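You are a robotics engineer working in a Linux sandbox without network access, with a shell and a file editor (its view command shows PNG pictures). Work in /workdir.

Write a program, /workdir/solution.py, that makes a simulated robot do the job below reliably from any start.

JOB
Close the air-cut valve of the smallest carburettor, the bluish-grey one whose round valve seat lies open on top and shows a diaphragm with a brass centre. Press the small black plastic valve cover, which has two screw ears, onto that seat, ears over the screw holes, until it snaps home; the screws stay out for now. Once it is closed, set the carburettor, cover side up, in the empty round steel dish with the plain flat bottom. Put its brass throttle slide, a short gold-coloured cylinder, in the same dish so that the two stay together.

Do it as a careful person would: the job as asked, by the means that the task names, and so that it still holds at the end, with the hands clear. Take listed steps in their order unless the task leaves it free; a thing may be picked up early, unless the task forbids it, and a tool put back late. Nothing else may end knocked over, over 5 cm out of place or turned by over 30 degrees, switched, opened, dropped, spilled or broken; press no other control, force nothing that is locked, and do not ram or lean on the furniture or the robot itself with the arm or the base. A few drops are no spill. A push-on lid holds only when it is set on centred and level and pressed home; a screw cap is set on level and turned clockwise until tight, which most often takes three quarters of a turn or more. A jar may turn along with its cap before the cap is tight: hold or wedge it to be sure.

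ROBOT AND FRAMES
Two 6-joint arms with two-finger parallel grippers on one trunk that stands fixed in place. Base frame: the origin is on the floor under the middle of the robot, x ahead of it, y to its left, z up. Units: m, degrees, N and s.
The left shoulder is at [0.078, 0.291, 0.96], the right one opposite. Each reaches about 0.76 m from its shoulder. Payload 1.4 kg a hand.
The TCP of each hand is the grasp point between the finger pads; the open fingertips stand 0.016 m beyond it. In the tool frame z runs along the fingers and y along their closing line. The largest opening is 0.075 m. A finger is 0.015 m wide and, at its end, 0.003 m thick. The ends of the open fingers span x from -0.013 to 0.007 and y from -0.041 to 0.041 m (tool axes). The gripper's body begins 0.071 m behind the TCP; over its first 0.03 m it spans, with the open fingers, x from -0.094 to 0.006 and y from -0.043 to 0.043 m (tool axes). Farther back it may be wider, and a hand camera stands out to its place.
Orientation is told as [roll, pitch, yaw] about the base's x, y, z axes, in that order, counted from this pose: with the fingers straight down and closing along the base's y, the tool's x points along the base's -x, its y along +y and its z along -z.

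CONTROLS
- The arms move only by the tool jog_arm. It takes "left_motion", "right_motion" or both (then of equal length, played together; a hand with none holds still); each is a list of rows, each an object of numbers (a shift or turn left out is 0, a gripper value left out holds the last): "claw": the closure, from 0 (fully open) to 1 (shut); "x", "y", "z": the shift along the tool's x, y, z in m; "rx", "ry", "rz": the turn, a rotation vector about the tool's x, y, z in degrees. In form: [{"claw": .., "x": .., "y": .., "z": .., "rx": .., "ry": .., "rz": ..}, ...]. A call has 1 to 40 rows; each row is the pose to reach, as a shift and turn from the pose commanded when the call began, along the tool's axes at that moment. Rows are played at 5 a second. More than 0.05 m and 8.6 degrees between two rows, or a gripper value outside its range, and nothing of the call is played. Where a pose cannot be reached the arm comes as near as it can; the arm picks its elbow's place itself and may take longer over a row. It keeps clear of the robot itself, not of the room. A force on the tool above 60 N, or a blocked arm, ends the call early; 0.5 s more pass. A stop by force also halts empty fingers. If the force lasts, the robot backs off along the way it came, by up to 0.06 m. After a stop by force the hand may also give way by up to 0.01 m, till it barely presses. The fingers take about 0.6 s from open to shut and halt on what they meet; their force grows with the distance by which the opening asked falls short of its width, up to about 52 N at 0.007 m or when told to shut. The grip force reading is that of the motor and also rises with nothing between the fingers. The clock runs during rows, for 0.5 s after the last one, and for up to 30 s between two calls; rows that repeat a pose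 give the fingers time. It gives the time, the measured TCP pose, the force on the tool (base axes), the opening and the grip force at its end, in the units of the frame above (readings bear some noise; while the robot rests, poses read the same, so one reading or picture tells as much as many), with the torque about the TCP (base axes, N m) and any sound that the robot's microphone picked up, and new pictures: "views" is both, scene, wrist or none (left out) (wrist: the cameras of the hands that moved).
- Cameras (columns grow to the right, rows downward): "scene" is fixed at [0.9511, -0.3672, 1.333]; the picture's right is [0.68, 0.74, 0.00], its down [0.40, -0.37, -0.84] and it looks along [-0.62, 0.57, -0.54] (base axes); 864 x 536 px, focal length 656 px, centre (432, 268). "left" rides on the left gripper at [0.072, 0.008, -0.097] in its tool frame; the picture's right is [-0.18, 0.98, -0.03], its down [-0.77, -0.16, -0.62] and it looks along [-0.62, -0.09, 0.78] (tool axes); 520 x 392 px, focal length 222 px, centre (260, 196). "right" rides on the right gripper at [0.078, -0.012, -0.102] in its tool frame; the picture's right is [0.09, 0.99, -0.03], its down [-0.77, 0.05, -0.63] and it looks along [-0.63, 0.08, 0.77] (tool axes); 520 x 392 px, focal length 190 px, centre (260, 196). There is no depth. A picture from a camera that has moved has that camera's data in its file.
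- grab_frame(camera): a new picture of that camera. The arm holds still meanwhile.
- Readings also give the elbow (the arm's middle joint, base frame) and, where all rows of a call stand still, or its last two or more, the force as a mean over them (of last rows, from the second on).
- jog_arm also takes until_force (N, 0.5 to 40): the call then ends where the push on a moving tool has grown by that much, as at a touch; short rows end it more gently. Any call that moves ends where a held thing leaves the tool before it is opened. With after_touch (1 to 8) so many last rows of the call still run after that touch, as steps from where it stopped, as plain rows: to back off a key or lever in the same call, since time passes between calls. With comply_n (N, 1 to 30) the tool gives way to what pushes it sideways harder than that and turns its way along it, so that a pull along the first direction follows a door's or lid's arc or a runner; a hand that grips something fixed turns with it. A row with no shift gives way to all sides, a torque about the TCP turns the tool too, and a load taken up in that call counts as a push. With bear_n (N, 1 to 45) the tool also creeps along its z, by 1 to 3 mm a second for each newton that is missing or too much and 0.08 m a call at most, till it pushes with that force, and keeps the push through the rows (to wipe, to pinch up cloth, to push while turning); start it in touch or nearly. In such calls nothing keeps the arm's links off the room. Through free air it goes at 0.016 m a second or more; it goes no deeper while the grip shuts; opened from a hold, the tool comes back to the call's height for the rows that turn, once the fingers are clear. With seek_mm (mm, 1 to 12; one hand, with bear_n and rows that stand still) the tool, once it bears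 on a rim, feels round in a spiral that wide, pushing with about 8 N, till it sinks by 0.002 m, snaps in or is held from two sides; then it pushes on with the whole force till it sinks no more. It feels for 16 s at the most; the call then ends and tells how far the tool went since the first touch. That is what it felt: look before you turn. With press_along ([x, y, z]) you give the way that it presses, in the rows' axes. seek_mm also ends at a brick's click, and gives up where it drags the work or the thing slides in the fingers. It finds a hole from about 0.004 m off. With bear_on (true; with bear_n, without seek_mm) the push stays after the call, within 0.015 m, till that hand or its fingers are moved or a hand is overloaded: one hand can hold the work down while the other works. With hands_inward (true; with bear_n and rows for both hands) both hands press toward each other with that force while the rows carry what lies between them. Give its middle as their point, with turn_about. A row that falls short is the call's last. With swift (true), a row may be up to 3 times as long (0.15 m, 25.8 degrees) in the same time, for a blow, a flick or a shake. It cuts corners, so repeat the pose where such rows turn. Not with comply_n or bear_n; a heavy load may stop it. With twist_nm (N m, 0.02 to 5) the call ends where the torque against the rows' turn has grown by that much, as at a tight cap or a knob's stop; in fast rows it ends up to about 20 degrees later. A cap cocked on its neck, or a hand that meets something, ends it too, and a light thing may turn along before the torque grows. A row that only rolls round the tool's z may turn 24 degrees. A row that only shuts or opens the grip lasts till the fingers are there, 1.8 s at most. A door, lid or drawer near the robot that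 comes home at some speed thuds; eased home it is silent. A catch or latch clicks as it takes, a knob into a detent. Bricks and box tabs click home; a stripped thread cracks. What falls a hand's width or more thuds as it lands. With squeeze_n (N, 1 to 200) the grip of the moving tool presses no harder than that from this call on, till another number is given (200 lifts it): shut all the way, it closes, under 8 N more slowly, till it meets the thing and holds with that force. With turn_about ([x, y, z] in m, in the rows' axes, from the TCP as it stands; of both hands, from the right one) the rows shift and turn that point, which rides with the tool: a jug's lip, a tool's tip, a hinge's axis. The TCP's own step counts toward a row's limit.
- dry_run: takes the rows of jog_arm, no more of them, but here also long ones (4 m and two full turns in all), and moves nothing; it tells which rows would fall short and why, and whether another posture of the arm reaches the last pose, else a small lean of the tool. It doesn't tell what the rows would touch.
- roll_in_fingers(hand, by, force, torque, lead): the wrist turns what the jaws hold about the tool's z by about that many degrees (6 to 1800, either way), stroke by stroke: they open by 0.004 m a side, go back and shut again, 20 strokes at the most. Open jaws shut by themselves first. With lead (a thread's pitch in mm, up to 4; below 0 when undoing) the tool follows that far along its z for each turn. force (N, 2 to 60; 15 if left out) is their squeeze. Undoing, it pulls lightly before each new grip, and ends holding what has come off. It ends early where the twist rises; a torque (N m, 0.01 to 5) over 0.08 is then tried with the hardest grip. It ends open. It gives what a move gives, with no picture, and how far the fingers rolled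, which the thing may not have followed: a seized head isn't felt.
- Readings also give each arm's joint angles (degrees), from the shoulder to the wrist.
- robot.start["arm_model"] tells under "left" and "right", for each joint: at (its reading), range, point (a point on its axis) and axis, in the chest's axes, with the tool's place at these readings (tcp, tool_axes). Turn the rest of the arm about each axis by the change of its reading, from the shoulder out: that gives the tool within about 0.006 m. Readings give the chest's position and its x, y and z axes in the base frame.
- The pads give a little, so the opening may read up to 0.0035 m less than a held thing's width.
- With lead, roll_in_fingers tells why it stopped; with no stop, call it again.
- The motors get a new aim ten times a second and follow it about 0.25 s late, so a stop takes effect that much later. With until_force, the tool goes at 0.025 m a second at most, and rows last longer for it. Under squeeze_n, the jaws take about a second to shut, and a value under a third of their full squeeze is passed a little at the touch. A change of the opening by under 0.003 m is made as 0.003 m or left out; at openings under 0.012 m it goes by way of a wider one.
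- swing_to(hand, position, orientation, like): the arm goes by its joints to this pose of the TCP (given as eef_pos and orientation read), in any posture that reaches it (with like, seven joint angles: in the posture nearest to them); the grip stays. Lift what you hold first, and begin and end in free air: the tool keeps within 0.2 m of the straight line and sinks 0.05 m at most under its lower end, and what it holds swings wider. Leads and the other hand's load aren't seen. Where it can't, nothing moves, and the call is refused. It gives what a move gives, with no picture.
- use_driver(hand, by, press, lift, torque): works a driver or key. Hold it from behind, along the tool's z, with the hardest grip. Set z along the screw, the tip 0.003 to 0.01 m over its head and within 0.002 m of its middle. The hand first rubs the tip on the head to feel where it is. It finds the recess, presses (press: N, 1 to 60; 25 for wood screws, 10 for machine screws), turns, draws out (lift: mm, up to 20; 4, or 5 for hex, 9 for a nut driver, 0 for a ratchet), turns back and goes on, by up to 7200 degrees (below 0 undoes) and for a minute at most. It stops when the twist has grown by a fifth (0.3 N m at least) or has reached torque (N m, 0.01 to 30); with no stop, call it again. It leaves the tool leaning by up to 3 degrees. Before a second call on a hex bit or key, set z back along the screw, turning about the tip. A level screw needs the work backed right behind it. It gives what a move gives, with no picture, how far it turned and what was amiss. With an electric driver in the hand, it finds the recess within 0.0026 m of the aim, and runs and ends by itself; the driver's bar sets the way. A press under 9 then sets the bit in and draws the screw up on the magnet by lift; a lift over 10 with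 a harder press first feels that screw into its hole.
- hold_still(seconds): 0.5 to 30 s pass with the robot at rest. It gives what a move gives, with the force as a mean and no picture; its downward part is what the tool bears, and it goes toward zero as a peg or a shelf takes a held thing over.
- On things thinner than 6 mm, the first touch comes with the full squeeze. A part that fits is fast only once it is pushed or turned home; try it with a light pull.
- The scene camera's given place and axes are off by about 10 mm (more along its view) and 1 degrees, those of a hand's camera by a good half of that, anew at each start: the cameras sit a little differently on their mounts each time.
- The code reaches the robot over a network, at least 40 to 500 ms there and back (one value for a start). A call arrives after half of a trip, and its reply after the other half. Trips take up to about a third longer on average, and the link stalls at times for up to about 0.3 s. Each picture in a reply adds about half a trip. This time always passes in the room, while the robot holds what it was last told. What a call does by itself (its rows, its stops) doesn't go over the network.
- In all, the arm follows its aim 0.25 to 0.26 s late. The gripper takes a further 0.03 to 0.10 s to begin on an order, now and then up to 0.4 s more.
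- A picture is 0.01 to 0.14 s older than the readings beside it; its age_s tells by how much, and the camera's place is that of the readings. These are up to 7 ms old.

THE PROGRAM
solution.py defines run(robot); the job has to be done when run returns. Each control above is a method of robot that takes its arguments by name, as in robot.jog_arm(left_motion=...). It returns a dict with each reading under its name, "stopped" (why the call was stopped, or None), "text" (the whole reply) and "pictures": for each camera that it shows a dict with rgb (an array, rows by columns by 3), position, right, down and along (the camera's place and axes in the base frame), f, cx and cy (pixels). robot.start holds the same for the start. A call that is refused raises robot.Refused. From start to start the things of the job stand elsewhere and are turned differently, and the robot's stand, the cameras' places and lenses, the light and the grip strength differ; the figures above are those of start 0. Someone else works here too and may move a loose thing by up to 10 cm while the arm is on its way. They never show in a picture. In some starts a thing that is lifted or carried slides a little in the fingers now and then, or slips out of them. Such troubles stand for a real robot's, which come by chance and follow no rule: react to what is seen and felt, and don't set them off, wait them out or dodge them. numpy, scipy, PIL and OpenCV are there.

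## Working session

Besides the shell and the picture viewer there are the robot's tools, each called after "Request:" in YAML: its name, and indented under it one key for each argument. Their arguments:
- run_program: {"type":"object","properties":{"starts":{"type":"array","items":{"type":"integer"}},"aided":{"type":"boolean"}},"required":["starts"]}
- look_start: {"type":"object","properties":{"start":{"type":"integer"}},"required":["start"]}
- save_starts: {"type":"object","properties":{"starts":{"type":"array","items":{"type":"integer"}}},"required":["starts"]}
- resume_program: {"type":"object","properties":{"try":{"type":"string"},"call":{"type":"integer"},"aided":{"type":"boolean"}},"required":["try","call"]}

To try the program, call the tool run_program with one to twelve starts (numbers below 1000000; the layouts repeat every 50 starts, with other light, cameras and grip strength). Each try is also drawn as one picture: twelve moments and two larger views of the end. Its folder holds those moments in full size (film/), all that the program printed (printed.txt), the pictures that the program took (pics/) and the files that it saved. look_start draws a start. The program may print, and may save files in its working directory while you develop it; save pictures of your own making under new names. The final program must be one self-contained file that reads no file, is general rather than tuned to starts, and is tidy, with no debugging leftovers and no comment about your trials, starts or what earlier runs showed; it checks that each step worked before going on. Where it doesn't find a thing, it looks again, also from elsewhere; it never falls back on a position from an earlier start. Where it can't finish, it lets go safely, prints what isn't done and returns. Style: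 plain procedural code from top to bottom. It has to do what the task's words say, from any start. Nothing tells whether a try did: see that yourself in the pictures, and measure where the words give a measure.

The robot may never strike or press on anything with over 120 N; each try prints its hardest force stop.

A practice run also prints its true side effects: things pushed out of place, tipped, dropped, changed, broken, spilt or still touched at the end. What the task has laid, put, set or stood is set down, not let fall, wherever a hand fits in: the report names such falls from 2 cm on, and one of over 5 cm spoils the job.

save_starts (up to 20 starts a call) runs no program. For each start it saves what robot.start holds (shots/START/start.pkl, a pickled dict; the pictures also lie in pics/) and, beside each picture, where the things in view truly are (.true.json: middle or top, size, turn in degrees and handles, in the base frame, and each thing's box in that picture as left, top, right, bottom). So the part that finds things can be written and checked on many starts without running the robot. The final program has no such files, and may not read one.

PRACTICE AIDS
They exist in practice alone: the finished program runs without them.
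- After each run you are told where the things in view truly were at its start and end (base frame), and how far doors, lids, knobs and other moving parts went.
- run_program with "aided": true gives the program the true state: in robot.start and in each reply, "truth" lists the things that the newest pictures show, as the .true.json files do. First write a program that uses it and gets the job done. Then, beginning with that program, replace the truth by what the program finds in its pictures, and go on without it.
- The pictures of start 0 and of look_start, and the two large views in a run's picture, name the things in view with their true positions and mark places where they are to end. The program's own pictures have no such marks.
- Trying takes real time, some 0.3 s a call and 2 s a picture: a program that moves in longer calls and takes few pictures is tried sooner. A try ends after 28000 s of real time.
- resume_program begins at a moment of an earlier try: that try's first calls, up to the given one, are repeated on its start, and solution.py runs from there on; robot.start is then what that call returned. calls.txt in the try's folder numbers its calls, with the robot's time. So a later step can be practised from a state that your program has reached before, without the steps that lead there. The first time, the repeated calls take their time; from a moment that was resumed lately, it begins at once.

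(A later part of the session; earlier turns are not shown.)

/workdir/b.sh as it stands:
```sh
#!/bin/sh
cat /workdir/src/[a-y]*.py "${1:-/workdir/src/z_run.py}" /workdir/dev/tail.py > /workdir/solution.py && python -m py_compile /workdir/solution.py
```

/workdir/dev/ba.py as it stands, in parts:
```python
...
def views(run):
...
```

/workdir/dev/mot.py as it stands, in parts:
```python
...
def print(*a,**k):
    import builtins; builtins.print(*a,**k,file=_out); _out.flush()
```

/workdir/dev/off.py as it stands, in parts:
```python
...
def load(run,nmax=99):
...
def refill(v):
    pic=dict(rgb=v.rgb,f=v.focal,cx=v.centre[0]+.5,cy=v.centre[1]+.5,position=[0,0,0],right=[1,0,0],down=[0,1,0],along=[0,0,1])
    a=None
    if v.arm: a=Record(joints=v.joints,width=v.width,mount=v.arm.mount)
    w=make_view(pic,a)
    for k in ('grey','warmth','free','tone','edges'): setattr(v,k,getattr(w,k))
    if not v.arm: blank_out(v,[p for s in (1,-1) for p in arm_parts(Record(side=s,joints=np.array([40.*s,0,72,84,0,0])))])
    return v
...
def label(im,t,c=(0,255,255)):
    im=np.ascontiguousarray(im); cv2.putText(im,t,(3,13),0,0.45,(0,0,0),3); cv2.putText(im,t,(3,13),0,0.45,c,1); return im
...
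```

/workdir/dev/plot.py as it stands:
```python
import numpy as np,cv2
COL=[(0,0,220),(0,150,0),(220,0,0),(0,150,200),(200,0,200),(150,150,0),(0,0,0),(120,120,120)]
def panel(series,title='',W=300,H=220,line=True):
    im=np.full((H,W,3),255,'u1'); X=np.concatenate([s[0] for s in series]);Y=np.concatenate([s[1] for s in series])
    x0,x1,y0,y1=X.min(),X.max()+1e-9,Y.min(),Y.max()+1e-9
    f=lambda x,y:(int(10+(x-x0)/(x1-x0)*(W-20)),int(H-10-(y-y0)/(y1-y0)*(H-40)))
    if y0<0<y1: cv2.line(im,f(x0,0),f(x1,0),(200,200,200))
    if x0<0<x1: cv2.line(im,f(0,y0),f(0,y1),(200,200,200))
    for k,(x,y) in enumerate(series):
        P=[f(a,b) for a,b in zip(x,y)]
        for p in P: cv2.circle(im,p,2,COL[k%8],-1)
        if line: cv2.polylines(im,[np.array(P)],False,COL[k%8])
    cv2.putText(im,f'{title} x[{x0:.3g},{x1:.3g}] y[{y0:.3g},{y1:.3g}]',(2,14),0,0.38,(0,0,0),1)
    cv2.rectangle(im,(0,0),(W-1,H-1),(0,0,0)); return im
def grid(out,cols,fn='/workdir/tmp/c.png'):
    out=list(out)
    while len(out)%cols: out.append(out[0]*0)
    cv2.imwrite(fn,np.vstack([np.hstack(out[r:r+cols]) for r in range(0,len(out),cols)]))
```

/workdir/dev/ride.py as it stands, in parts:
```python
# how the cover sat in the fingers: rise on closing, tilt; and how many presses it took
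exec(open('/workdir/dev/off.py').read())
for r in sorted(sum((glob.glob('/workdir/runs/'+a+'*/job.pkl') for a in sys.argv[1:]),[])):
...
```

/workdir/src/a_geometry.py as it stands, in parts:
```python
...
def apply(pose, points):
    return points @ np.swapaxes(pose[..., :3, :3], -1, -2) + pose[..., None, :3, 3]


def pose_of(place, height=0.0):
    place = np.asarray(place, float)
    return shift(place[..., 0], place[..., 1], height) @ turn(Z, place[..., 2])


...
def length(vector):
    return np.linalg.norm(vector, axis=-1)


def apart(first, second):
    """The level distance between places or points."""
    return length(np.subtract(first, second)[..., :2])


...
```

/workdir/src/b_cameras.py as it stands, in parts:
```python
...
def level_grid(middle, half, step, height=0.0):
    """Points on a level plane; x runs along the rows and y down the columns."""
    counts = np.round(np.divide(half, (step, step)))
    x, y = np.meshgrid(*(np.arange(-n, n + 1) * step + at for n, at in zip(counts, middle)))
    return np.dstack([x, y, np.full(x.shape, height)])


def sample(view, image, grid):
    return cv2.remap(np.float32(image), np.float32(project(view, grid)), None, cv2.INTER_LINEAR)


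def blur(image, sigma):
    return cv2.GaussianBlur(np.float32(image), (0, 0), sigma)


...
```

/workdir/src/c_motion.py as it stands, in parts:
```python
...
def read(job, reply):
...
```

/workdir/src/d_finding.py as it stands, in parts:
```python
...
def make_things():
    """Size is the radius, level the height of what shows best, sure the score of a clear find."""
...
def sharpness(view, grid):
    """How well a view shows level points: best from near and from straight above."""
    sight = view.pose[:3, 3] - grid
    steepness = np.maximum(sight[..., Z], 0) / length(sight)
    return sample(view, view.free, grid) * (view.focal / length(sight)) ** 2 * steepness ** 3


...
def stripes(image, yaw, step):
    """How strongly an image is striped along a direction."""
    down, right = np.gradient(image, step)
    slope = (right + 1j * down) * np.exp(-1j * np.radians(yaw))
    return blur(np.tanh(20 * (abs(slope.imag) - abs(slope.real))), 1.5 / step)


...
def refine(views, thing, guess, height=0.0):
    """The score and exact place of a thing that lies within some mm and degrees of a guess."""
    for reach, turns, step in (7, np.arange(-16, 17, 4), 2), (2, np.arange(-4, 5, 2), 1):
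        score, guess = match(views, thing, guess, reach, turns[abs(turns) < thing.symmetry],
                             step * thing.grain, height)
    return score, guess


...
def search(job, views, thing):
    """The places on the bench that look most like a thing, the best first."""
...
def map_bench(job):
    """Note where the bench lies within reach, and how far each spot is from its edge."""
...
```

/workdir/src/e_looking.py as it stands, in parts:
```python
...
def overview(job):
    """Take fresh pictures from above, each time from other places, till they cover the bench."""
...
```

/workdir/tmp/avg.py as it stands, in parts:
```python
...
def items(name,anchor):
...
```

View /workdir/runs/035_start41/film.png

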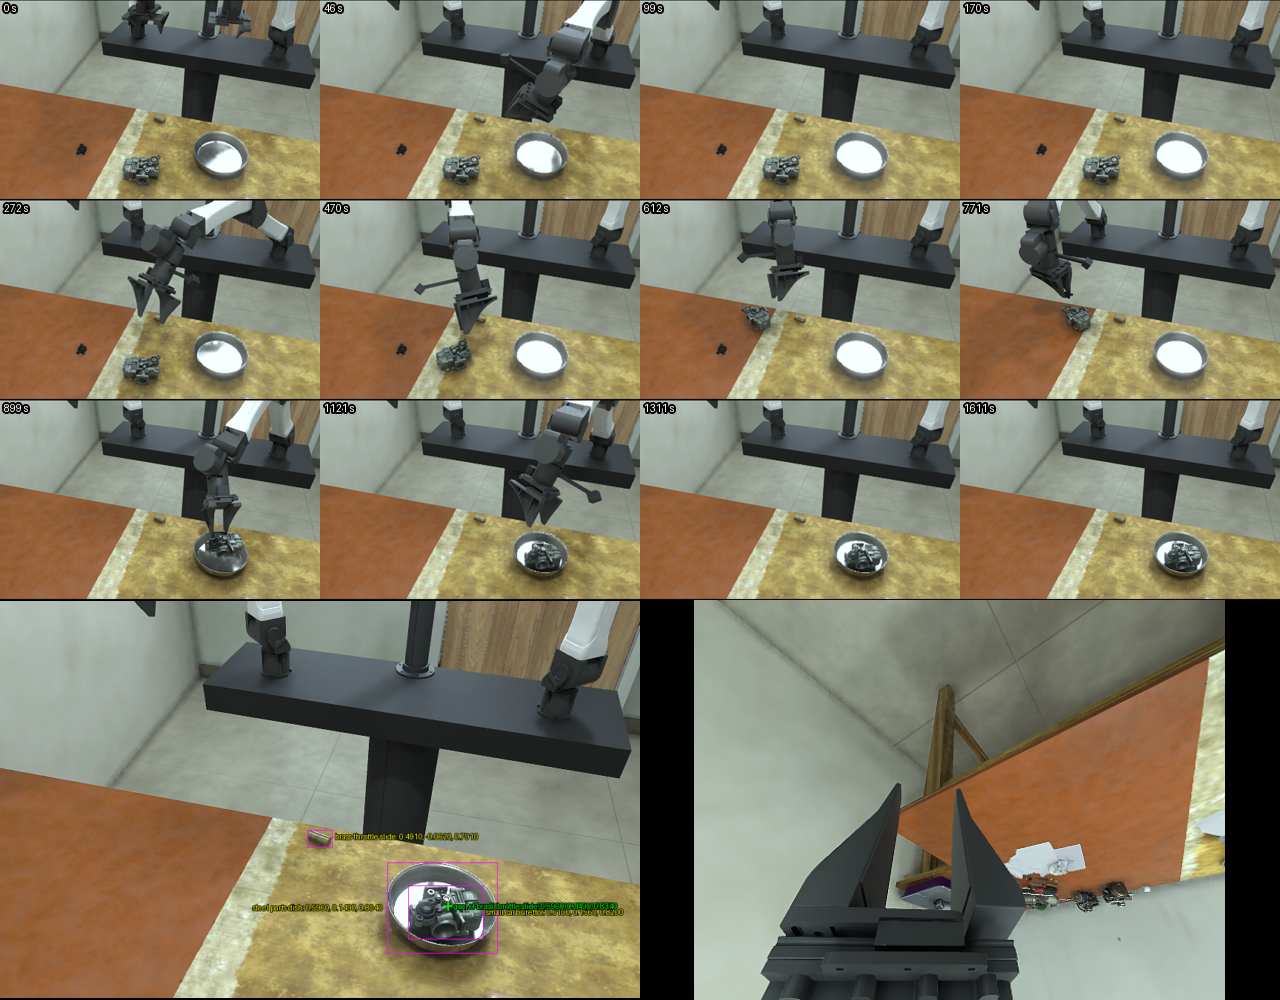

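```bash
cd /workdir && ls runs/035_start41 && ls runs/035_start41/pics | grep png | tr '\n' ' ' | head -c 3000; echo; head -5 runs/035_start41/calls.txt | cut -c1-200; grep -n "squeeze" runs/035_start41/calls.txt | cut -c1-150
```

```text
calls.txt
film
film.png
pics
printed.txt
solution.py
000_left.png 000_right.png 000_scene.png 009_scene.png 012_left.png 015_left.png 017_left.png 022_left.png 026_left.png 029_left.png 032_left.png 036_left.png 039_left.png 042_left.png 048_right.png 051_right.png 053_right.png 058_right.png 062_right.png 064_right.png 067_right.png 070_right.png 073_right.png 075_right.png 079_scene.png 081_left.png 084_left.png 086_left.png 089_left.png 094_right.png 097_right.png 100_right.png 102_right.png 105_right.png 107_right.png 112_left.png 115_left.png 117_left.png 122_right.png 124_right.png 129_left.png 131_left.png 134_left.png 136_left.png 139_left.png 141_left.png 147_right.png 148_scene.png 162_right.png 164_right.png 168_right.png 169_scene.png 184_right.png 186_right.png 190_right.png 191_scene.png 202_right.png 203_scene.png 214_right.png 217_right.png 220_right.png 221_scene.png 236_right.png 238_scene.png 246_right.png 248_right.png 250_right.png 253_right.png 256_right.png 257_scene.png 269_right.png 271_right.png 272_scene.png 287_right.png 292_left.png 296_right.png 298_right.png 304_left.png 305_scene.png 316_left.png 317_scene.png 329_left.png 331_left.png 333_left.png 337_left.png 342_left.png 345_left.png 347_left.png 350_left.png 353_left.png 355_left.png 360_left.png 363_left.png 365_left.png 367_left.png 370_left.png 372_left.png 377_left.png 380_left.png 382_left.png 384_left.png 386_left.png 388_left.png 393_left.png 396_left.png 398_left.png 401_left.png 403_left.png 405_left.png 411_left.png 413_left.png 415_left.png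 417_left.png 419_left.png 421_left.png 427_left.png 430_left.png 432_left.png 434_left.png 436_left.png 438_left.png 444_left.png 446_left.png 448_left.png 450_left.png 453_left.png 455_left.png 461_left.png 463_left.png 465_left.png 467_left.png 469_left.png 471_left.png 476_left.png 479_left.png 481_left.png 483_left.png 485_left.png 487_left.png 
1 4.5 s jog_arm
2 5.4 s swing_to
3 6.3 s jog_arm
4 10.3 s jog_arm
5 11.2 s swing_to
```

```bash
cd /workdir && cat >> dev/tail.py <<'EOF'

_plan_to_dish=plan_to_dish
def plan_to_dish(job,th):
    r=_plan_to_dish(job,th)
    keep=Record(**{k:v for k,v in vars(job).items() if k not in('robot','views','links')})
    if r is None or DBG.get('dump'):
        pickle.dump(keep,open('plan_%d.pkl'%DBG['n'],'wb'))
    if r is None and th is job.slide: job.setbacks+=5
    return r
DBG['dump']=True
EOF
./b.sh; cat dev/off.py | head -40
```

```text
import sys,pickle,glob,time; sys.path.insert(0,'/workdir/dev')
for f in sorted(glob.glob('/workdir/src/[a-y]*.py')): exec(compile(open(f).read(),f,'exec'))
from plot import grid,panel
np.set_printoptions(linewidth=220,precision=2,suppress=True)
def rpose(o,h):
    T=shift(*np.multiply(o[h+'_eef_pos'],1000)); T[:3,:3]=Rotation.from_euler('xyz',o[h+'_orientation'],degrees=True).as_matrix(); return T@turn(Y,180)
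def load(run,nmax=99):
    log=pickle.load(open(f'/workdir/runs/{run}/log.pkl','rb')); s=log[0][2]
    job=Record(views=[],links=[],errors=np.zeros(len(ERROR_DOUBT)),random=np.random.default_rng(0))
    job.arms=[Record(name=h,side=sd,given_mount=invert(rpose(s,h))@camera_pose(s['pictures'][h])) for h,sd in (('left',1),('right',-1))]
    for a in job.arms: a.mount=a.given_mount
    truth={}
    for i,(n,k,o) in enumerate(log):
        for t in o.get('truth') or []: truth[t['name']]=t
        for a in job.arms:
            if a.name+'_eef_pos' in o: a.joints=inverse(a.side,rpose(o,a.name)); a.width=o[a.name+'_gripper_width']*1000
        for c,p in o['pictures'].items():
            if (i==0 and c!='scene') or len(job.views)>=nmax or (c=='scene' and job.views): continue
            v=add_view(job,p,{a.name:a for a in job.arms}.get(c)); v.truth=dict(truth); v.rgb=p['rgb']
            if v.arm and v.width>20: find_fingertips(v)
    return job
def from_above(v,im,c,half,step,h=0.): return sample(v,im,level_grid(c,half,step,h))
def refill(v):
    pic=dict(rgb=v.rgb,f=v.focal,cx=v.centre[0]+.5,cy=v.centre[1]+.5,position=[0,0,0],right=[1,0,0],down=[0,1,0],along=[0,0,1])
    a=None
    if v.arm: a=Record(joints=v.joints,width=v.width,mount=v.arm.mount)
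    w=make_view(pic,a)
    for k in ('grey','warmth','free','tone','edges'): setattr(v,k,getattr(w,k))
    if not v.arm: blank_out(v,[p for s in (1,-1) for p in arm_parts(Record(side=s,joints=np.array([40.*s,0,72,84,0,0])))])
    return v
def loadjob(run,marks=False):
    job,allv,log=pickle.load(open(f'/workdir/runs/{run}/job.pkl','rb')); job.random=np.random.default_rng(0)
    job.links=[tuple(l) for l in job.links.astype(float)]
    for v in allv:
        refill(v)
        if marks and hasattr(v,'marks'): find_marks(v)
    job.all=allv; job.log=log
    return job
def bgr(v): return np.ascontiguousarray(np.asarray(v.rgb,'u1')[...,::-1])
def label(im,t,c=(0,255,255)):
```

Request:
run_program:
  starts: [41]
  aided: true

```text
start 41: the program ran to its end; ended at 1257 s after 395 calls; force stops 0; side effects: none; picture: runs/036_start41/film.png
truly, at the start (base frame, m): small carburettor middle [0.709, -0.047, 0.806], turned -167.0 degrees; steel parts dish middle [0.596, 0.149, 0.804], turned -138.0 degrees; brass throttle slide middle [0.491, -0.062, 0.791], turned 79.0 degrees
truly, at the end (base frame, m): small carburettor middle [0.612, 0.157, 0.82], turned 20.0 degrees; steel parts dish middle [0.596, 0.149, 0.804], turned -138.0 degrees; brass throttle slide middle [0.558, 0.133, 0.805], turned -69.0 degrees
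Done
```

```bash
cd /workdir && cut -c1-170 runs/036_start41/out.txt; ls runs/036_start41; head -3 runs/035_start41/pics/333_left.json | cut -c1-300
```

```text
57 overview
89 inspect dish 0.68 (597 139 0) moved 2.0
95 inspect ettor 0.77 (708 -58 -167) moved 0.3
100 inspect cover 0.88 (678 -257 -104) moved 0.4
106 inspect slide 0.57 (837 308 103) moved 2.4
110 inspect slide 0.57 (835 314 104) moved 5.2
114 inspect slide 0.66 (489 -71 81) moved 1.3
114 DRAG to (674.6 -110.1 -155.8)
114 PICK ettor right w33 h-165 l58
120  confirm ettor 0.42 (1.7 1.9 4.7) 0.78 (0.7 0.6 0.1) D 0.40/4 0.67/1 jump (0.7 -1.5 0.3) n272
125  held (0.9 0.3 0.3 0.0 0.3 0.0) w39.0 bend40
127  let_go w39.0 
134 inspect ettor 0.71 (676 -106 -155) moved 0.5
134 DRAG to (628.9 -87.9 -128.5)
134 PICK ettor right w33 h175 l45
138  confirm ettor 0.71 (-0.7 -0.2 -0.2) 0.79 (0.4 0.5 -0.0) D 0.48/2 0.67/1 jump (-0.6 0.1 -0.8) n397
148  held (-0.9 0.1 0.7 0.1 0.3 -0.0) w34.5 bend45
151  let_go w34.5 
158 inspect ettor 0.79 (631 -89 -128) moved 1.4
158 PICK ettor left w66 h90 l52
164  confirm ettor 0.57 (-1.0 -0.5 -1.6) 0.75 (0.2 0.1 0.0) D 0.03/49 0.67/1 jump (-0.6 0.1 0.4) n346
169  held (0.1 -0.0 -0.5 0.1 -0.2 -0.0) w64.2 bend31
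175  set_down (504.0 264.0 -36.4) z0 from z54 load3.3 w63.9
180   press 3 (-208.4 -290.7 -44.7 -0.5 0.5 92.9) bend92 False
181  let_go w64.5 (-1.1 1.3 2.4 0.3 0.7 -0.3)
188 inspect ettor 0.78 (504 261 -38) moved 2.0
188 PICK cover right w25 h116 l46
194  confirm cover 0.83 (-0.5 -0.5 -0.0) 0.87 (-0.6 0.3 0.2) D 0.20/141 0.66/1 jump (-0.7 -0.1 1.2) n241
202   press 2.3 (451.5 -249.9 -58.9 -6.1 2.6 -38.8) bend52 False
203  held (0.3 -0.7 -0.5 -0.5 -0.0 0.0) w24.0 bend52
212  set_down (476.0 88.0 -47.0) z0 from z10 load0.0 w24.0
217  let_go w24.0 (-0.2 -0.2 -0.7 -0.2 0.1 -0.2)
226 inspect ettor 0.80 (504 261 -38) moved 0.1
230 inspect cover 0.90 (475 86 -46) moved 1.4
230 PICK cover left w24 h-64 l0
234  confirm cover 0.88 (0.4 0.0 0.6) 0.84 (0.3 0.0 0.1) D 0.48/2 0.69/1 jump (-0.2 0.0 0.1) n391
248  held (0.3 -0.3 -0.3 0.0 -0.4 -0.1) w24.6 bend52
253  in hand 0.68 (-0.1 -0.7 -0.0 -0.0 0.0 -0.0) w24.6
256  confirm ettor 0.73 (0.2 0.2 -0.0) 0.47 (0.1 -0.6 0.4) D 0.59/0 0.73/1 jump (0.1 -0.4 -0.0) n229
259    >> jog_arm None ['heard: snap']
259   press 1.5 (-0.4 0.1 -0.9 -0.1 0.2 -0.2) bend62 True
260   press 4 (-0.2 0.2 -1.4 -0.1 0.2 -0.1) bend62 True
261  let_go w24.6 
268 inspect dish 0.66 (596 139 0) moved 1.1
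272 inspect ettor* 0.80 (504 263 -38) moved 1.7
272 PICK ettor left w34 h0 l37
276  confirm ettor 0.63 (0.1 -0.3 0.3) 0.69 (-0.3 -0.4 0.9) D 0.44/6 0.66/0 jump (0.1 -0.0 0.7) n377
284  held (-0.0 -0.3 -0.5 -0.0 -0.0 -0.3) w33.6 bend106
291  confirm dish 0.56 (0.0 -1.3 0.0) 0.61 (0.5 -1.3 0.0) D 0.56/0 0.61/1 jump (-0.5 -0.2 -1.8) n340
291  set_down (609.4 145.9 20.0) z14 from z60 load3.6 w33.6
297   press 3 (136.9 9.4 -35.9 0.0 0.5 59.8) bend60 True
298  let_go w33.9 (-0.7 0.3 -3.1 0.2 -0.0 0.1)
305 inspect dish 0.65 (597 138 0) moved 1.2
309 inspect ettor* 0.76 (610 146 19) moved 1.1
309 PICK slide right w16 h0 l12
315  confirm slide 0.57 (6.0 0.7 15.1) 0.39 (-0.8 -0.0 -3.8) D 0.43/6 0.73/0 jump (0.3 0.7 0.8) n420
330  held (0.2 -0.0 -0.4 -0.0 0.0 0.2) w15.9 bend39
336  set_down (484.0 -80.0 -33.0) z0 from z13 load0.0 w15.9
339  let_go w15.9 (0.7 -1.2 -0.5 -0.0 -0.2 -0.4)
348 inspect dish 0.64 (598 137 0) moved 0.9
352 inspect ettor* 0.76 (610 146 20) moved 0.2
357 inspect slide 0.70 (482 -80 -33) moved 1.5
357 PICK slide left w16 h0 l34
361  confirm slide 0.47 (0.3 0.0 1.9) 0.56 (-4.6 -1.2 0.6) D 0.33/0 0.74/1 jump (0.4 -0.1 0.6) n420
368  held (0.2 0.0 0.9 0.0 0.0 0.0) w15.6 bend55
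374  confirm dish 0.56 (-1.0 0.7 0.0) 0.64 (-0.8 0.4 0.0) D 0.56/1 0.64/0 jump (-0.2 -0.6 -0.1) n210
374  set_down (556.9 122.4 -69.7) z16 from z54 load0.0 w15.6
377  let_go w15.6 (0.6 1.7 -2.3 0.6 -0.1 -0.1)
384 inspect dish 0.66 (597 137 0) moved 0.7
388 inspect ettor* 0.74 (611 146 20) moved 1.4
392 inspect slide 0.97 (558 122 -70) moved 1.8
395 cpu 240 sim 1256 MB 648
calls.txt
film
film.png
job.pkl
out.txt
pics
plan_272.pkl
plan_309.pkl
plan_357.pkl
printed.txt
solution.py
{"position": [0.6059, 0.153, 1.0176], "right": [0.6128, -0.7768, 0.1453], "down": [-0.7822, -0.5699, 0.2515], "along": [-0.1125, -0.2678, -0.9569], "f": 195.7, "cx": 260.0, "cy": 196.0, "age_s": 0.024}
```

```bash
cd /workdir && python - <<'EOF'
import json,cv2,numpy as np
d='runs/035_start41/pics/'
ims=[]
for n in ('129_left','131_left','134_left','136_left','139_left','141_left'):
    j=json.load(open(d+n+'.json')); print(n,j['position'],j['along'])
    im=cv2.imread(d+n+'.png'); cv2.putText(im,n,(5,20),0,0.6,(0,255,255),2); ims.append(im)
cv2.imwrite('tmp/a.png',np.vstack([np.hstack(ims[:3]),np.hstack(ims[3:])]))
EOF
```

```text
129_left [0.6443, 0.2242, 1.0113] [0.4509, 0.5108, -0.732]
131_left [0.6929, 0.376, 1.0125] [0.265, -0.451, -0.8523]
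134_left [0.675, 0.2948, 1.0342] [0.3488, -0.1025, -0.9316]
136_left [0.6495, 0.1468, 0.982] [0.5138, 0.6805, -0.5225]
139_left [0.6491, 0.452, 1.0088] [0.2954, -0.4728, -0.8302]
141_left [0.6377, 0.2892, 1.0046] [0.3502, 0.4287, -0.8328]
```

View /workdir/tmp/a.png

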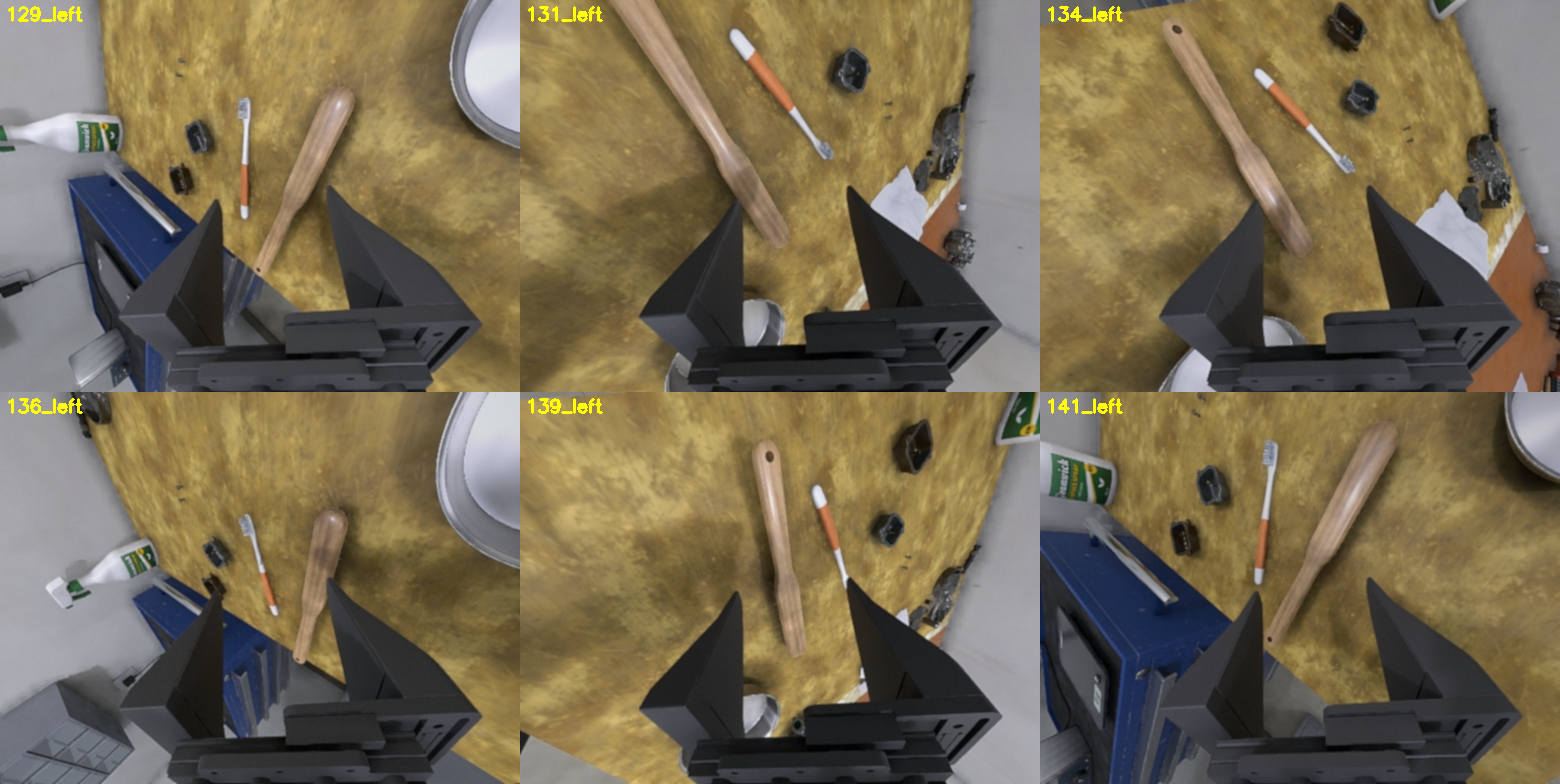

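```bash
cd /workdir && ls -d runs/*/job.pkl | sed 's/runs\///;s/\/job.pkl//;s/_start/:/' | tr '\n' ' '; echo; sed -n 40,80p dev/off.py; nproc; ls dev; ls shots | tr '\n' ' '
```

```text
015:0 015:12 015:14 016:0 017:0 017:21 017:3 018:1 018:10 018:11 018:13 018:2 018:3 018:4 018:5 018:6 018:7 018:8 018:9 019:0 019:11 019:12 019:15 019:16 019:17 019:18 019:19 019:3 019:9 020:11 020:15 020:2 021:0 021:1 021:11 021:15 021:17 021:18 021:20 021:3 022:0 022:17 022:18 022:25 022:29 022:3 022:36 022:7 023:12 023:13 023:18 023:29 023:3 023:30 023:5 023:8 024:12 024:14 025:18 026:26 026:29 026:39 026:6 027:2 027:22 027:27 027:28 027:37 027:9 032:10 032:16 032:19 032:4 032:78 032:87 033:137 033:21 033:23 033:24 033:31 033:32 034:33 034:34 034:35 034:38 034:63 034:89 036:41 
def label(im,t,c=(0,255,255)):
    im=np.ascontiguousarray(im); cv2.putText(im,t,(3,13),0,0.45,(0,0,0),3); cv2.putText(im,t,(3,13),0,0.45,c,1); return im
NAMES=dict(carb='small carburettor',cover='black valve cover',dish='steel parts dish',slide='brass throttle slide')
def tplace(v,k):
    t=v.truth.get(NAMES[k]); 
    return None if t is None else np.array([t['centre'][0]*1000,t['centre'][1]*1000,t['yaw']])
2
ba.py
dia.py
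e1.py
e10.py
e2.py
e3.py
e4.py
e5.py
e6.py
e7.py
e8.py
e9.py
ed.py
kin.py
lg.py
mot.py
mot2.py
off.py
plot.py
ride.py
see.py
tail.py
tilt.py
tr.py
x1.py
x2.py
yaw.py
0 1 10 11 12 13 14 15 16 17 18 19 2 20 21 22 23 24 25 26 27 28 29 3 30 31 32 33 34 35 36 37 38 39 4 5 6 7 8 9 
```

```bash
cd /workdir && cat > dev/srch.py <<'EOF'
import re,os
exec(open('/workdir/dev/off.py').read())
cv2.setNumThreads(1)
def runs():
    last={}
    for p in sorted(glob.glob('/workdir/runs/*/job.pkl')):
        r=p.split('/')[-2]
        if int(r[:3])>=18 and os.path.exists(p.replace('job.pkl','out.txt')) and 'PICK' in open(p.replace('job.pkl','out.txt')).read(): last[int(r.split('start')[1])]=r
    return [last[k] for k in sorted(last)]
def setup(run):
    txt=open(f'/workdir/runs/{run}/out.txt').read().split('PICK')[0]
    n0=int(re.search(r'(\d+) overview',txt).group(1))
    ins=[(int(a),b,float(c),np.array(d.split(),float)) for a,b,c,d in re.findall(r'(\d+) inspect ([a-z ]+?)\*? (-?[\d.]+) \(([^)]*)\)',txt)]
    job,allv,log=pickle.load(open(f'/workdir/runs/{run}/job.pkl','rb')); job.random=np.random.default_rng(0)
    allv=[refill(v) for v in allv if v.n<=ins[-1][0]]
    job.views=[v for v in allv if v.n<=n0]
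    job.things=make_things(); job.dish,job.carb,job.cover,job.slide=job.things
    map_bench(job)
    job.overview=[v for v in allv if n0<v.n<=ins[0][0]][:-2]
    job.true={}; job.close={}
    for th in job.things:
        c=[i for i in ins if i[1][-4:]==th.name[-4:]]
        b=max(c,key=lambda i:i[2]); job.true[th.name]=b[3]; job.close[th.name]=[v for v in allv if v.n<=b[0]][-2:]
    job.all=allv; job.ins=ins
    return job
EOF
cat > tmp/v1.py <<'EOF'
exec(open('/workdir/dev/srch.py').read())
out=[]
for run in runs()[int(sys.argv[1])::2]:
    try: job=setup(run)
    except Exception as e: print(run,'skip',repr(e)); continue
    line=run[:3]+':'+run.split('start')[1].ljust(4)
    for th in job.things:
        got=[]
        _r=recognise
        def recognise(*a):
            r=_r(*a); got.append(r); return r
        search(job,job.overview,th); recognise=_r
        t=job.true[th.name]; th.place=t
        tr=max([s for s,p in got if apart(p,t)<12],default=0)
        fs,fp=max([(s,p) for s,p in got if apart(p,t)>th.size+5],key=lambda f:f[0],default=(0,np.zeros(3)))
        ds=lambda p: length(abs(p[:2])-(60,300))
        line+=' | %s %.2f@%d f%.2f@%d%s'%(th.name[-4:],tr,ds(t),fs,ds(fp),'!' if fs>tr else ' ')
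        if th is job.slide:
            for s,p in got:
                if s>0.4:
                    w=[np.sqrt(sharpness(v,level_grid(p,20,7,8.5))).mean() for v in job.overview]; v=job.overview[int(np.argmax(w))]
                    g=apply(pose_of(p),level_grid((0,0),40,0.8,8.5).reshape(-1,3)).reshape(101,101,3)
                    out.append((run,s,p,apart(p,t)<12,np.uint8(sample(v,v.rgb,g)),sample(v,v.warmth,g)))
    print(line,flush=True)
pickle.dump(out,open('/workdir/tmp/cands%s.pkl'%sys.argv[1],'wb'))
EOF
(python tmp/v1.py 0 > tmp/v1_0.txt 2>&1 & python tmp/v1.py 1 > tmp/v1_1.txt 2>&1; wait); cat tmp/v1_0.txt tmp/v1_1.txt
```

```text
022:0    | dish 0.56@558 f0.24@761  | ttor 0.65@662 f0.20@409  | over 0.82@604 f0.62@738  | lide 0.69@559 f0.47@563 
027:2    | dish 0.60@497 f0.21@605  | ttor 0.48@357 f0.31@772  | over 0.90@205 f0.55@738  | lide 0.68@314 f0.38@217 
032:4    | dish 0.62@449 f0.20@550  | ttor 0.73@344 f0.33@816  | over 0.91@207 f0.72@744  | lide 0.37@277 f0.51@462!
026:6    | dish 0.55@358 f0.22@711  | ttor 0.67@465 f0.26@646  | over 0.82@410 f0.39@674  | lide 0.58@319 f0.44@631 
023:8    | dish 0.71@371 f0.25@705  | ttor 0.70@415 f0.25@688  | over 0.91@415 f0.58@594  | lide 0.58@269 f0.48@707 
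032:10   | dish 0.66@539 f0.28@100  | ttor 0.75@409 f0.22@567  | over 0.91@238 f0.64@759  | lide 0.63@344 f0.38@611 
024:12   | dish 0.63@403 f0.24@740  | ttor 0.65@499 f0.25@817  | over 0.89@563 f0.55@676  | lide 0.52@321 f0.48@417 
024:14   | dish 0.66@343 f0.23@687  | ttor 0.73@532 f0.34@735  | over 0.91@408 f0.65@572  | lide 0.58@328 f0.42@651 
032:16   | dish 0.63@493 f0.24@734  | ttor 0.67@417 f0.30@762  | over 0.90@360 f0.46@302  | lide 0.64@296 f0.52@522 
023:18   | dish 0.63@580 f0.21@801  | ttor 0.61@707 f0.19@537  | over 0.88@628 f0.67@759  | lide 0.54@613 f0.50@764 
021:20   | dish 0.60@519 f0.26@645  | ttor 0.68@398 f0.33@762  | over 0.86@267 f0.51@439  | lide 0.71@415 f0.40@370 
027:22   | dish 0.64@275 f0.25@608  | ttor 0.63@442 f0.30@759  | over 0.87@393 f0.57@777  | lide 0.54@257 f0.62@619!
033:24   | dish 0.63@381 f0.25@661  | ttor 0.72@406 f0.26@596  | over 0.88@381 f0.50@789  | lide 0.62@295 f0.49@626 
026:26   | dish 0.62@421 f0.22@688  | ttor 0.53@457 f0.30@663  | over 0.88@354 f0.64@572  | lide 0.44@255 f0.44@572!
027:28   | dish 0.63@338 f0.24@731  | ttor 0.74@529 f0.22@650  | over 0.90@411 f0.59@692  | lide 0.60@429 f0.43@602 
023:30   | dish 0.66@606 f0.21@713  | ttor 0.69@694 f0.20@817  | over 0.84@649 f0.50@752  | lide 0.58@521 f0.37@729 
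033:32   | dish 0.74@427 f0.31@670  | ttor 0.64@486 f0.26@771  | over 0.91@482 f0.57@667  | lide 0.58@312 f0.42@714 
034:34   | dish 0.74@638 f0.19@598  | ttor 0.57@603 f0.22@777  | over 0.90@571 f0.59@686  | lide 0.68@554 f0.41@655 
022:36   | dish 0.64@649 f0.21@776  | ttor 0.70@660 f0.22@784  | over 0.83@640 f0.47@502  | lide 0.69@502 f0.40@626 
034:38   | dish 0.62@308 f0.24@687  | ttor 0.63@368 f0.34@767  | over 0.89@399 f0.62@771  | lide 0.58@428 f0.45@583 
036:41   | dish 0.59@560 f0.23@680  | ttor 0.75@691 f0.17@681  | over 0.85@619 f0.54@753  | lide 0.52@486 f0.51@775 
032:78   | dish 0.69@343 f0.19@734  | ttor 0.73@531 f0.30@710  | over 0.90@415 f0.64@640  | lide 0.58@431 f0.46@673 
034:89   | dish 0.62@581 f0.19@597  | ttor 0.74@603 f0.20@698  | over 0.89@622 f0.59@768  | lide 0.60@507 f0.46@755 
021:1    | dish 0.67@493 f0.25@686  | ttor 0.72@471 f0.31@717  | over 0.89@443 f0.61@623  | lide 0.63@247 f0.45@624 
023:3    | dish 0.00@682 f0.26@760! | ttor 0.65@621 f0.19@505  | over 0.90@615 f0.60@634  | lide 0.64@502 f0.47@766 
023:5    | dish 0.62@529 f0.18@526  | ttor 0.55@519 f0.23@731  | over 0.87@568 f0.61@748  | lide 0.64@662 f0.49@534 
022:7    | dish 0.60@672 f0.19@633  | ttor 0.70@614 f0.22@665  | over 0.89@684 f0.46@645  | lide 0.59@447 f0.42@747 
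027:9    | dish 0.53@701 f0.17@649  | ttor 0.67@617 f0.23@428  | over 0.85@654 f0.51@779  | lide 0.55@524 f0.53@778 
021:11   | dish 0.70@449 f0.22@613  | ttor 0.75@408 f0.32@751  | over 0.89@389 f0.53@768  | lide 0.55@298 f0.54@728 
023:13   | dish 0.58@361 f0.26@705  | ttor 0.75@488 f0.35@759  | over 0.85@398 f0.61@631  | lide 0.65@345 f0.46@396 
021:15   | dish 0.71@545 f0.18@663  | ttor 0.65@655 f0.24@378  | over 0.91@609 f0.68@785  | lide 0.48@560 f0.42@676 
022:17   | dish 0.65@682 f0.19@651  | ttor 0.69@671 f0.19@615  | over 0.89@607 f0.52@752  | lide 0.70@566 f0.44@757 
032:19   | dish 0.63@399 f0.23@657  | ttor 0.58@439 f0.23@752  | over 0.83@400 f0.52@788  | lide 0.67@313 f0.52@400 
033:21   | dish 0.62@424 f0.24@681  | ttor 0.69@447 f0.31@714  | over 0.85@345 f0.48@441  | lide 0.57@273 f0.46@627 
033:23   | dish 0.68@585 f0.22@676  | ttor 0.66@359 f0.32@821  | over 0.87@281 f0.62@800  | lide 0.69@422 f0.42@605 
022:25   | dish 0.65@608 f0.20@666  | ttor 0.73@645 f0.17@604  | over 0.86@598 f0.63@742  | lide 0.62@525 f0.55@735 
027:27   | dish 0.63@575 f0.24@742  | ttor 0.49@545 f0.26@789  | over 0.89@499 f0.70@669  | lide 0.69@496 f0.56@683 
026:29   | dish 0.71@544 f0.17@732  | ttor 0.72@724 f0.21@420  | over 0.89@628 f0.56@557  | lide 0.63@548 f0.37@690 
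033:31   | dish 0.65@298 f0.23@666  | ttor 0.67@459 f0.28@695  | over 0.89@342 f0.48@377  | lide 0.63@371 f0.39@624 
034:33   | dish 0.68@389 f0.23@701  | ttor 0.67@419 f0.33@801  | over 0.92@450 f0.64@577  | lide 0.73@377 f0.47@766 
034:35   | dish 0.61@424 f0.27@724  | ttor 0.70@424 f0.29@730  | over 0.90@446 f0.62@595  | lide 0.71@307 f0.51@616 
027:37   | dish 0.61@462 f0.22@763  | ttor 0.61@675 f0.21@595  | over 0.88@623 f0.66@723  | lide 0.60@451 f0.46@746 
026:39   | dish 0.64@567 f0.18@605  | ttor 0.63@597 f0.27@700  | over 0.91@615 f0.56@759  | lide 0.69@500 f0.50@603 
034:63   | dish 0.72@353 f0.26@725  | ttor 0.73@480 f0.37@692  | over 0.89@389 f0.64@623  | lide 0.61@338 f0.44@617 
032:87   | dish 0.58@461 f0.21@681  | ttor 0.68@670 f0.21@743  | over 0.90@625 f0.61@718  | lide 0.61@449 f0.48@732 
033:137  | dish 0.69@468 f0.22@792  | ttor 0.74@678 f0.35@681  | over 0.90@637 f0.64@729  | lide 0.63@456 f0.47@742 
```

```bash
cd /workdir && cat > tmp/v2.py <<'EOF'
exec(open('/workdir/dev/off.py').read())
C=sum((pickle.load(open('/workdir/tmp/cands%d.pkl'%i,'rb')) for i in (0,1)),[])
seen=set(); T=[];F=[]
for c in sorted(C,key=lambda c:-c[1]):
    k=(c[0],tuple(c[2][:2]//30))
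    if k in seen: continue
    seen.add(k); (T if c[3] else F).append(c)
def tile(L): 
    ims=[label(c[4][...,::-1],'%s %.2f'%(c[0].split('start')[1],c[1])) for c in L]
    return np.vstack([np.hstack(ims[i:i+14]) for i in range(0,len(ims)-13,14)])
cv2.imwrite('/workdir/tmp/a.png',np.vstack([tile(T[-56:]),np.zeros((8,1414,3),'u1'),tile(F[:70])])); print(len(T),len(F))
EOF
python tmp/v2.py
```

```text
45 96
```

View /workdir/tmp/a.png

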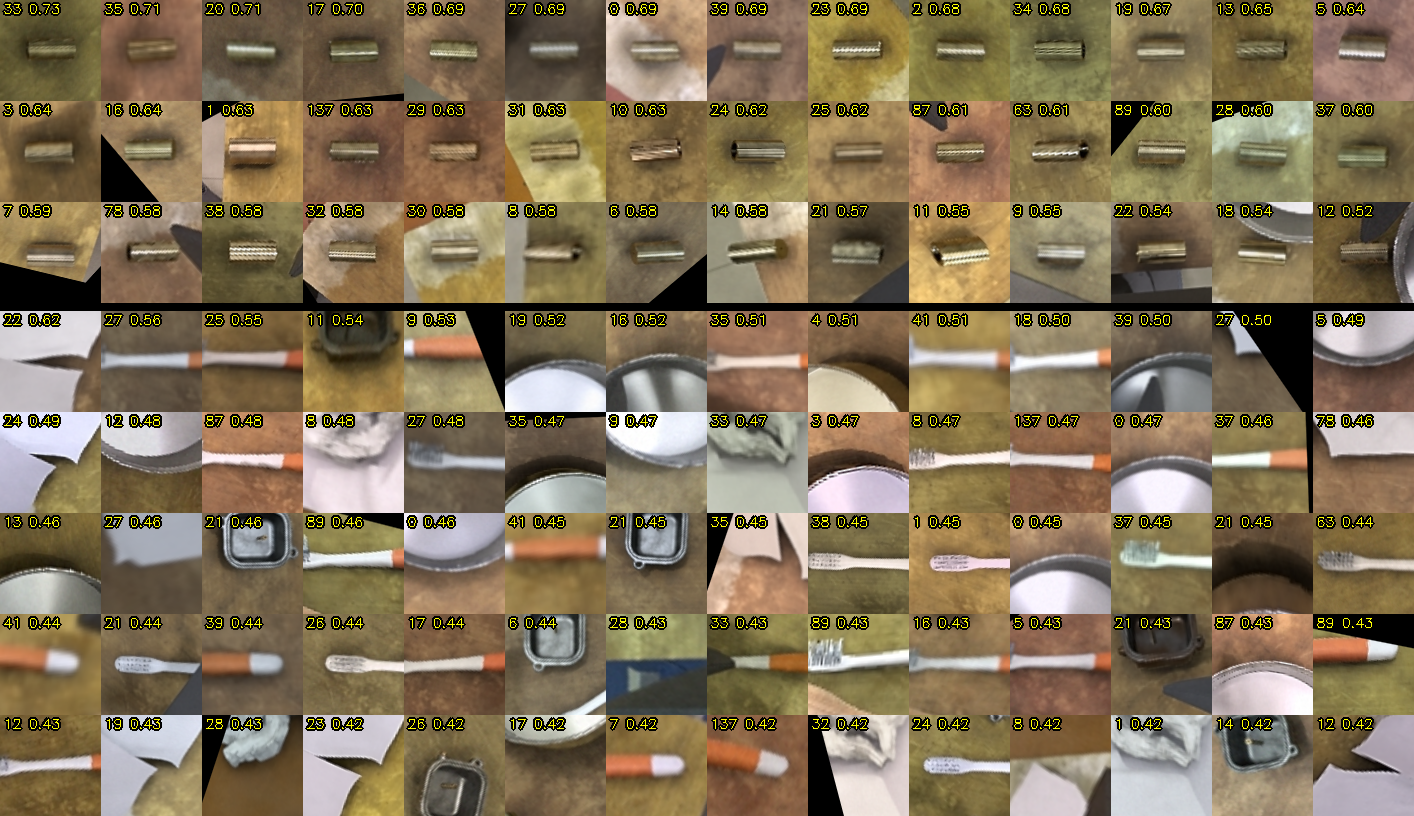

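```bash
cd /workdir && cat > tmp/v3.py <<'EOF'
exec(open('/workdir/dev/srch.py').read())
C=sum((pickle.load(open('/workdir/tmp/cands%d.pkl'%i,'rb')) for i in (0,1)),[])
out=[]
def feats(views,p):
    g=apply(pose_of(p),level_grid((0,0),48,0.8,8.5))
    w=np.array([np.sqrt(sharpness(v,level_grid(p,21,7,8.5))).mean() for v in views]); R=[]
    for i in np.argsort(-w)[:3]:
        v=views[i]; R.append((w[i],np.float16([sample(v,c,g) for c in (v.grey,v.warmth,v.edges,v.free)])))
    return R
for run in runs()[int(sys.argv[1])::2]:
    job=setup(run); seen=[]
    for th in job.things: th.place=job.true[th.name]
    for c in sorted([c for c in C if c[0]==run and not c[3]],key=lambda c:-c[1]):
        if any(apart(c[2],q)<15 for q in seen): continue
        seen.append(c[2]); out.append((run,'F',c[1],feats(job.overview,c[2])))
    s,p=recognise(job,job.overview,job.slide,job.slide.place); out.append((run,'T',s,feats(job.overview,p)))
    for n,name,sc,pl in job.ins:
        if name=='slide':
            V=[v for v in job.all if v.n<=n][-2:]; s,p=refine(V,job.slide,pl); out.append((run,'TC' if apart(pl,job.slide.place)<12 else 'FC',s,feats(V,p)))
pickle.dump(out,open('/workdir/tmp/feat%s.pkl'%sys.argv[1],'wb'))
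EOF
(python tmp/v3.py 0 & python tmp/v3.py 1; wait)
cat > tmp/v4.py <<'EOF'
exec(open('/workdir/dev/off.py').read())
C=sum((pickle.load(open('/workdir/tmp/feat%d.pkl'%i,'rb')) for i in (0,1)),[])
G=level_grid((0,0),48,0.8); x,y=G[...,0],G[...,1]
rows=[]
for run,k,s,R in C:
    def m(ch,mask):
        num=den=0
        for w,a in R:
            a=np.float32(a); im=a[ch] if ch<4 else stripes(blur(a[0],.6),0,0.8); f=np.floor(a[3])*mask*w*w; num+=(im*f).sum(); den+=f.sum()
        return num/(den+1e-6)
    IN=(abs(x)<15)&(abs(y)<8); E=[(sg*x>26)&(sg*x<42)&(abs(y)<12) for sg in (1,-1)]
    rows.append((k,run.split('start')[1],s,m(1,IN),m(2,IN),max(m(2,e) for e in E),m(4,IN),max(m(4,e) for e in E),m(1,(length(G)<40)&(length(G)>25))))
for k in ('T','TC','F','FC'):
    A=np.array([r[2:] for r in rows if r[0]==k]); A=np.c_[A,A[:,3]/A[:,2],A[:,5]/A[:,4]]; print(k,len(A),'score warm e_in e_end s_in s_end ringwarm eratio sratio')
    print(np.percentile(A,[0,5,25,50,75,95,100],axis=0))
EOF
python tmp/v4.py
```

```text
T 46 score warm e_in e_end s_in s_end ringwarm eratio sratio
[[ 0.36  0.22  0.33  0.1   0.4  -0.12  0.19  0.24 -0.2 ]
 [ 0.49  0.24  0.35  0.11  0.51 -0.08  0.23  0.29 -0.13]
 [ 0.58  0.27  0.38  0.13  0.58 -0.02  0.3   0.33 -0.04]
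 [ 0.61  0.28  0.4   0.15  0.61  0.02  0.38  0.37  0.03]
 [ 0.66  0.31  0.41  0.17  0.66  0.04  0.4   0.42  0.07]
 [ 0.71  0.33  0.45  0.23  0.74  0.1   0.4   0.59  0.17]
 [ 0.73  0.34  0.47  0.26  0.8   0.13  0.4   0.67  0.22]]
TC 46 score warm e_in e_end s_in s_end ringwarm eratio sratio
[[ 0.6   0.19  0.3   0.07  0.49 -0.08  0.19  0.21 -0.13]
 [ 0.6   0.24  0.31  0.08  0.6  -0.08  0.23  0.24 -0.11]
 [ 0.66  0.26  0.35  0.1   0.66 -0.02  0.31  0.27 -0.03]
 [ 0.7   0.28  0.36  0.11  0.69  0.    0.37  0.31  0.01]
 [ 0.73  0.3   0.38  0.13  0.71  0.04  0.4   0.34  0.06]
 [ 0.75  0.33  0.41  0.16  0.78  0.08  0.4   0.4   0.11]
 [ 0.76  0.35  0.44  0.19  0.8   0.08  0.4   0.58  0.12]]
F 97 score warm e_in e_end s_in s_end ringwarm eratio sratio
[[ 0.4  -0.05  0.16  0.06  0.16 -0.13 -0.05  0.21 -0.19]
 [ 0.4  -0.05  0.27  0.14  0.31 -0.02 -0.05  0.47 -0.06]
 [ 0.42  0.1   0.31  0.21  0.4   0.1   0.19  0.68  0.28]
 [ 0.44  0.14  0.35  0.26  0.5   0.29  0.27  0.8   0.56]
 [ 0.47  0.22  0.38  0.32  0.58  0.43  0.37  0.88  0.79]
 [ 0.52  0.39  0.41  0.37  0.69  0.53  0.4   1.02  1.29]
 [ 0.62  0.4   0.43  0.4   0.76  0.67  0.4   1.36  1.67]]
FC 10 score warm e_in e_end s_in s_end ringwarm eratio sratio
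[[ 0.23 -0.01  0.15  0.12  0.17 -0.07  0.04  0.43 -0.13]
 [ 0.26  0.    0.18  0.13  0.27  0.01  0.07  0.43  0.06]
 [ 0.36  0.03  0.26  0.15  0.4   0.21  0.12  0.64  0.42]
 [ 0.46  0.07  0.31  0.18  0.45  0.22  0.22  0.74  0.5 ]
 [ 0.5   0.14  0.33  0.26  0.56  0.42  0.33  0.81  0.98]
 [ 0.57  0.19  0.42  0.34  0.74  0.47  0.38  0.94  1.22]
 [ 0.57  0.21  0.43  0.36  0.75  0.47  0.38  1.04  1.25]]
```

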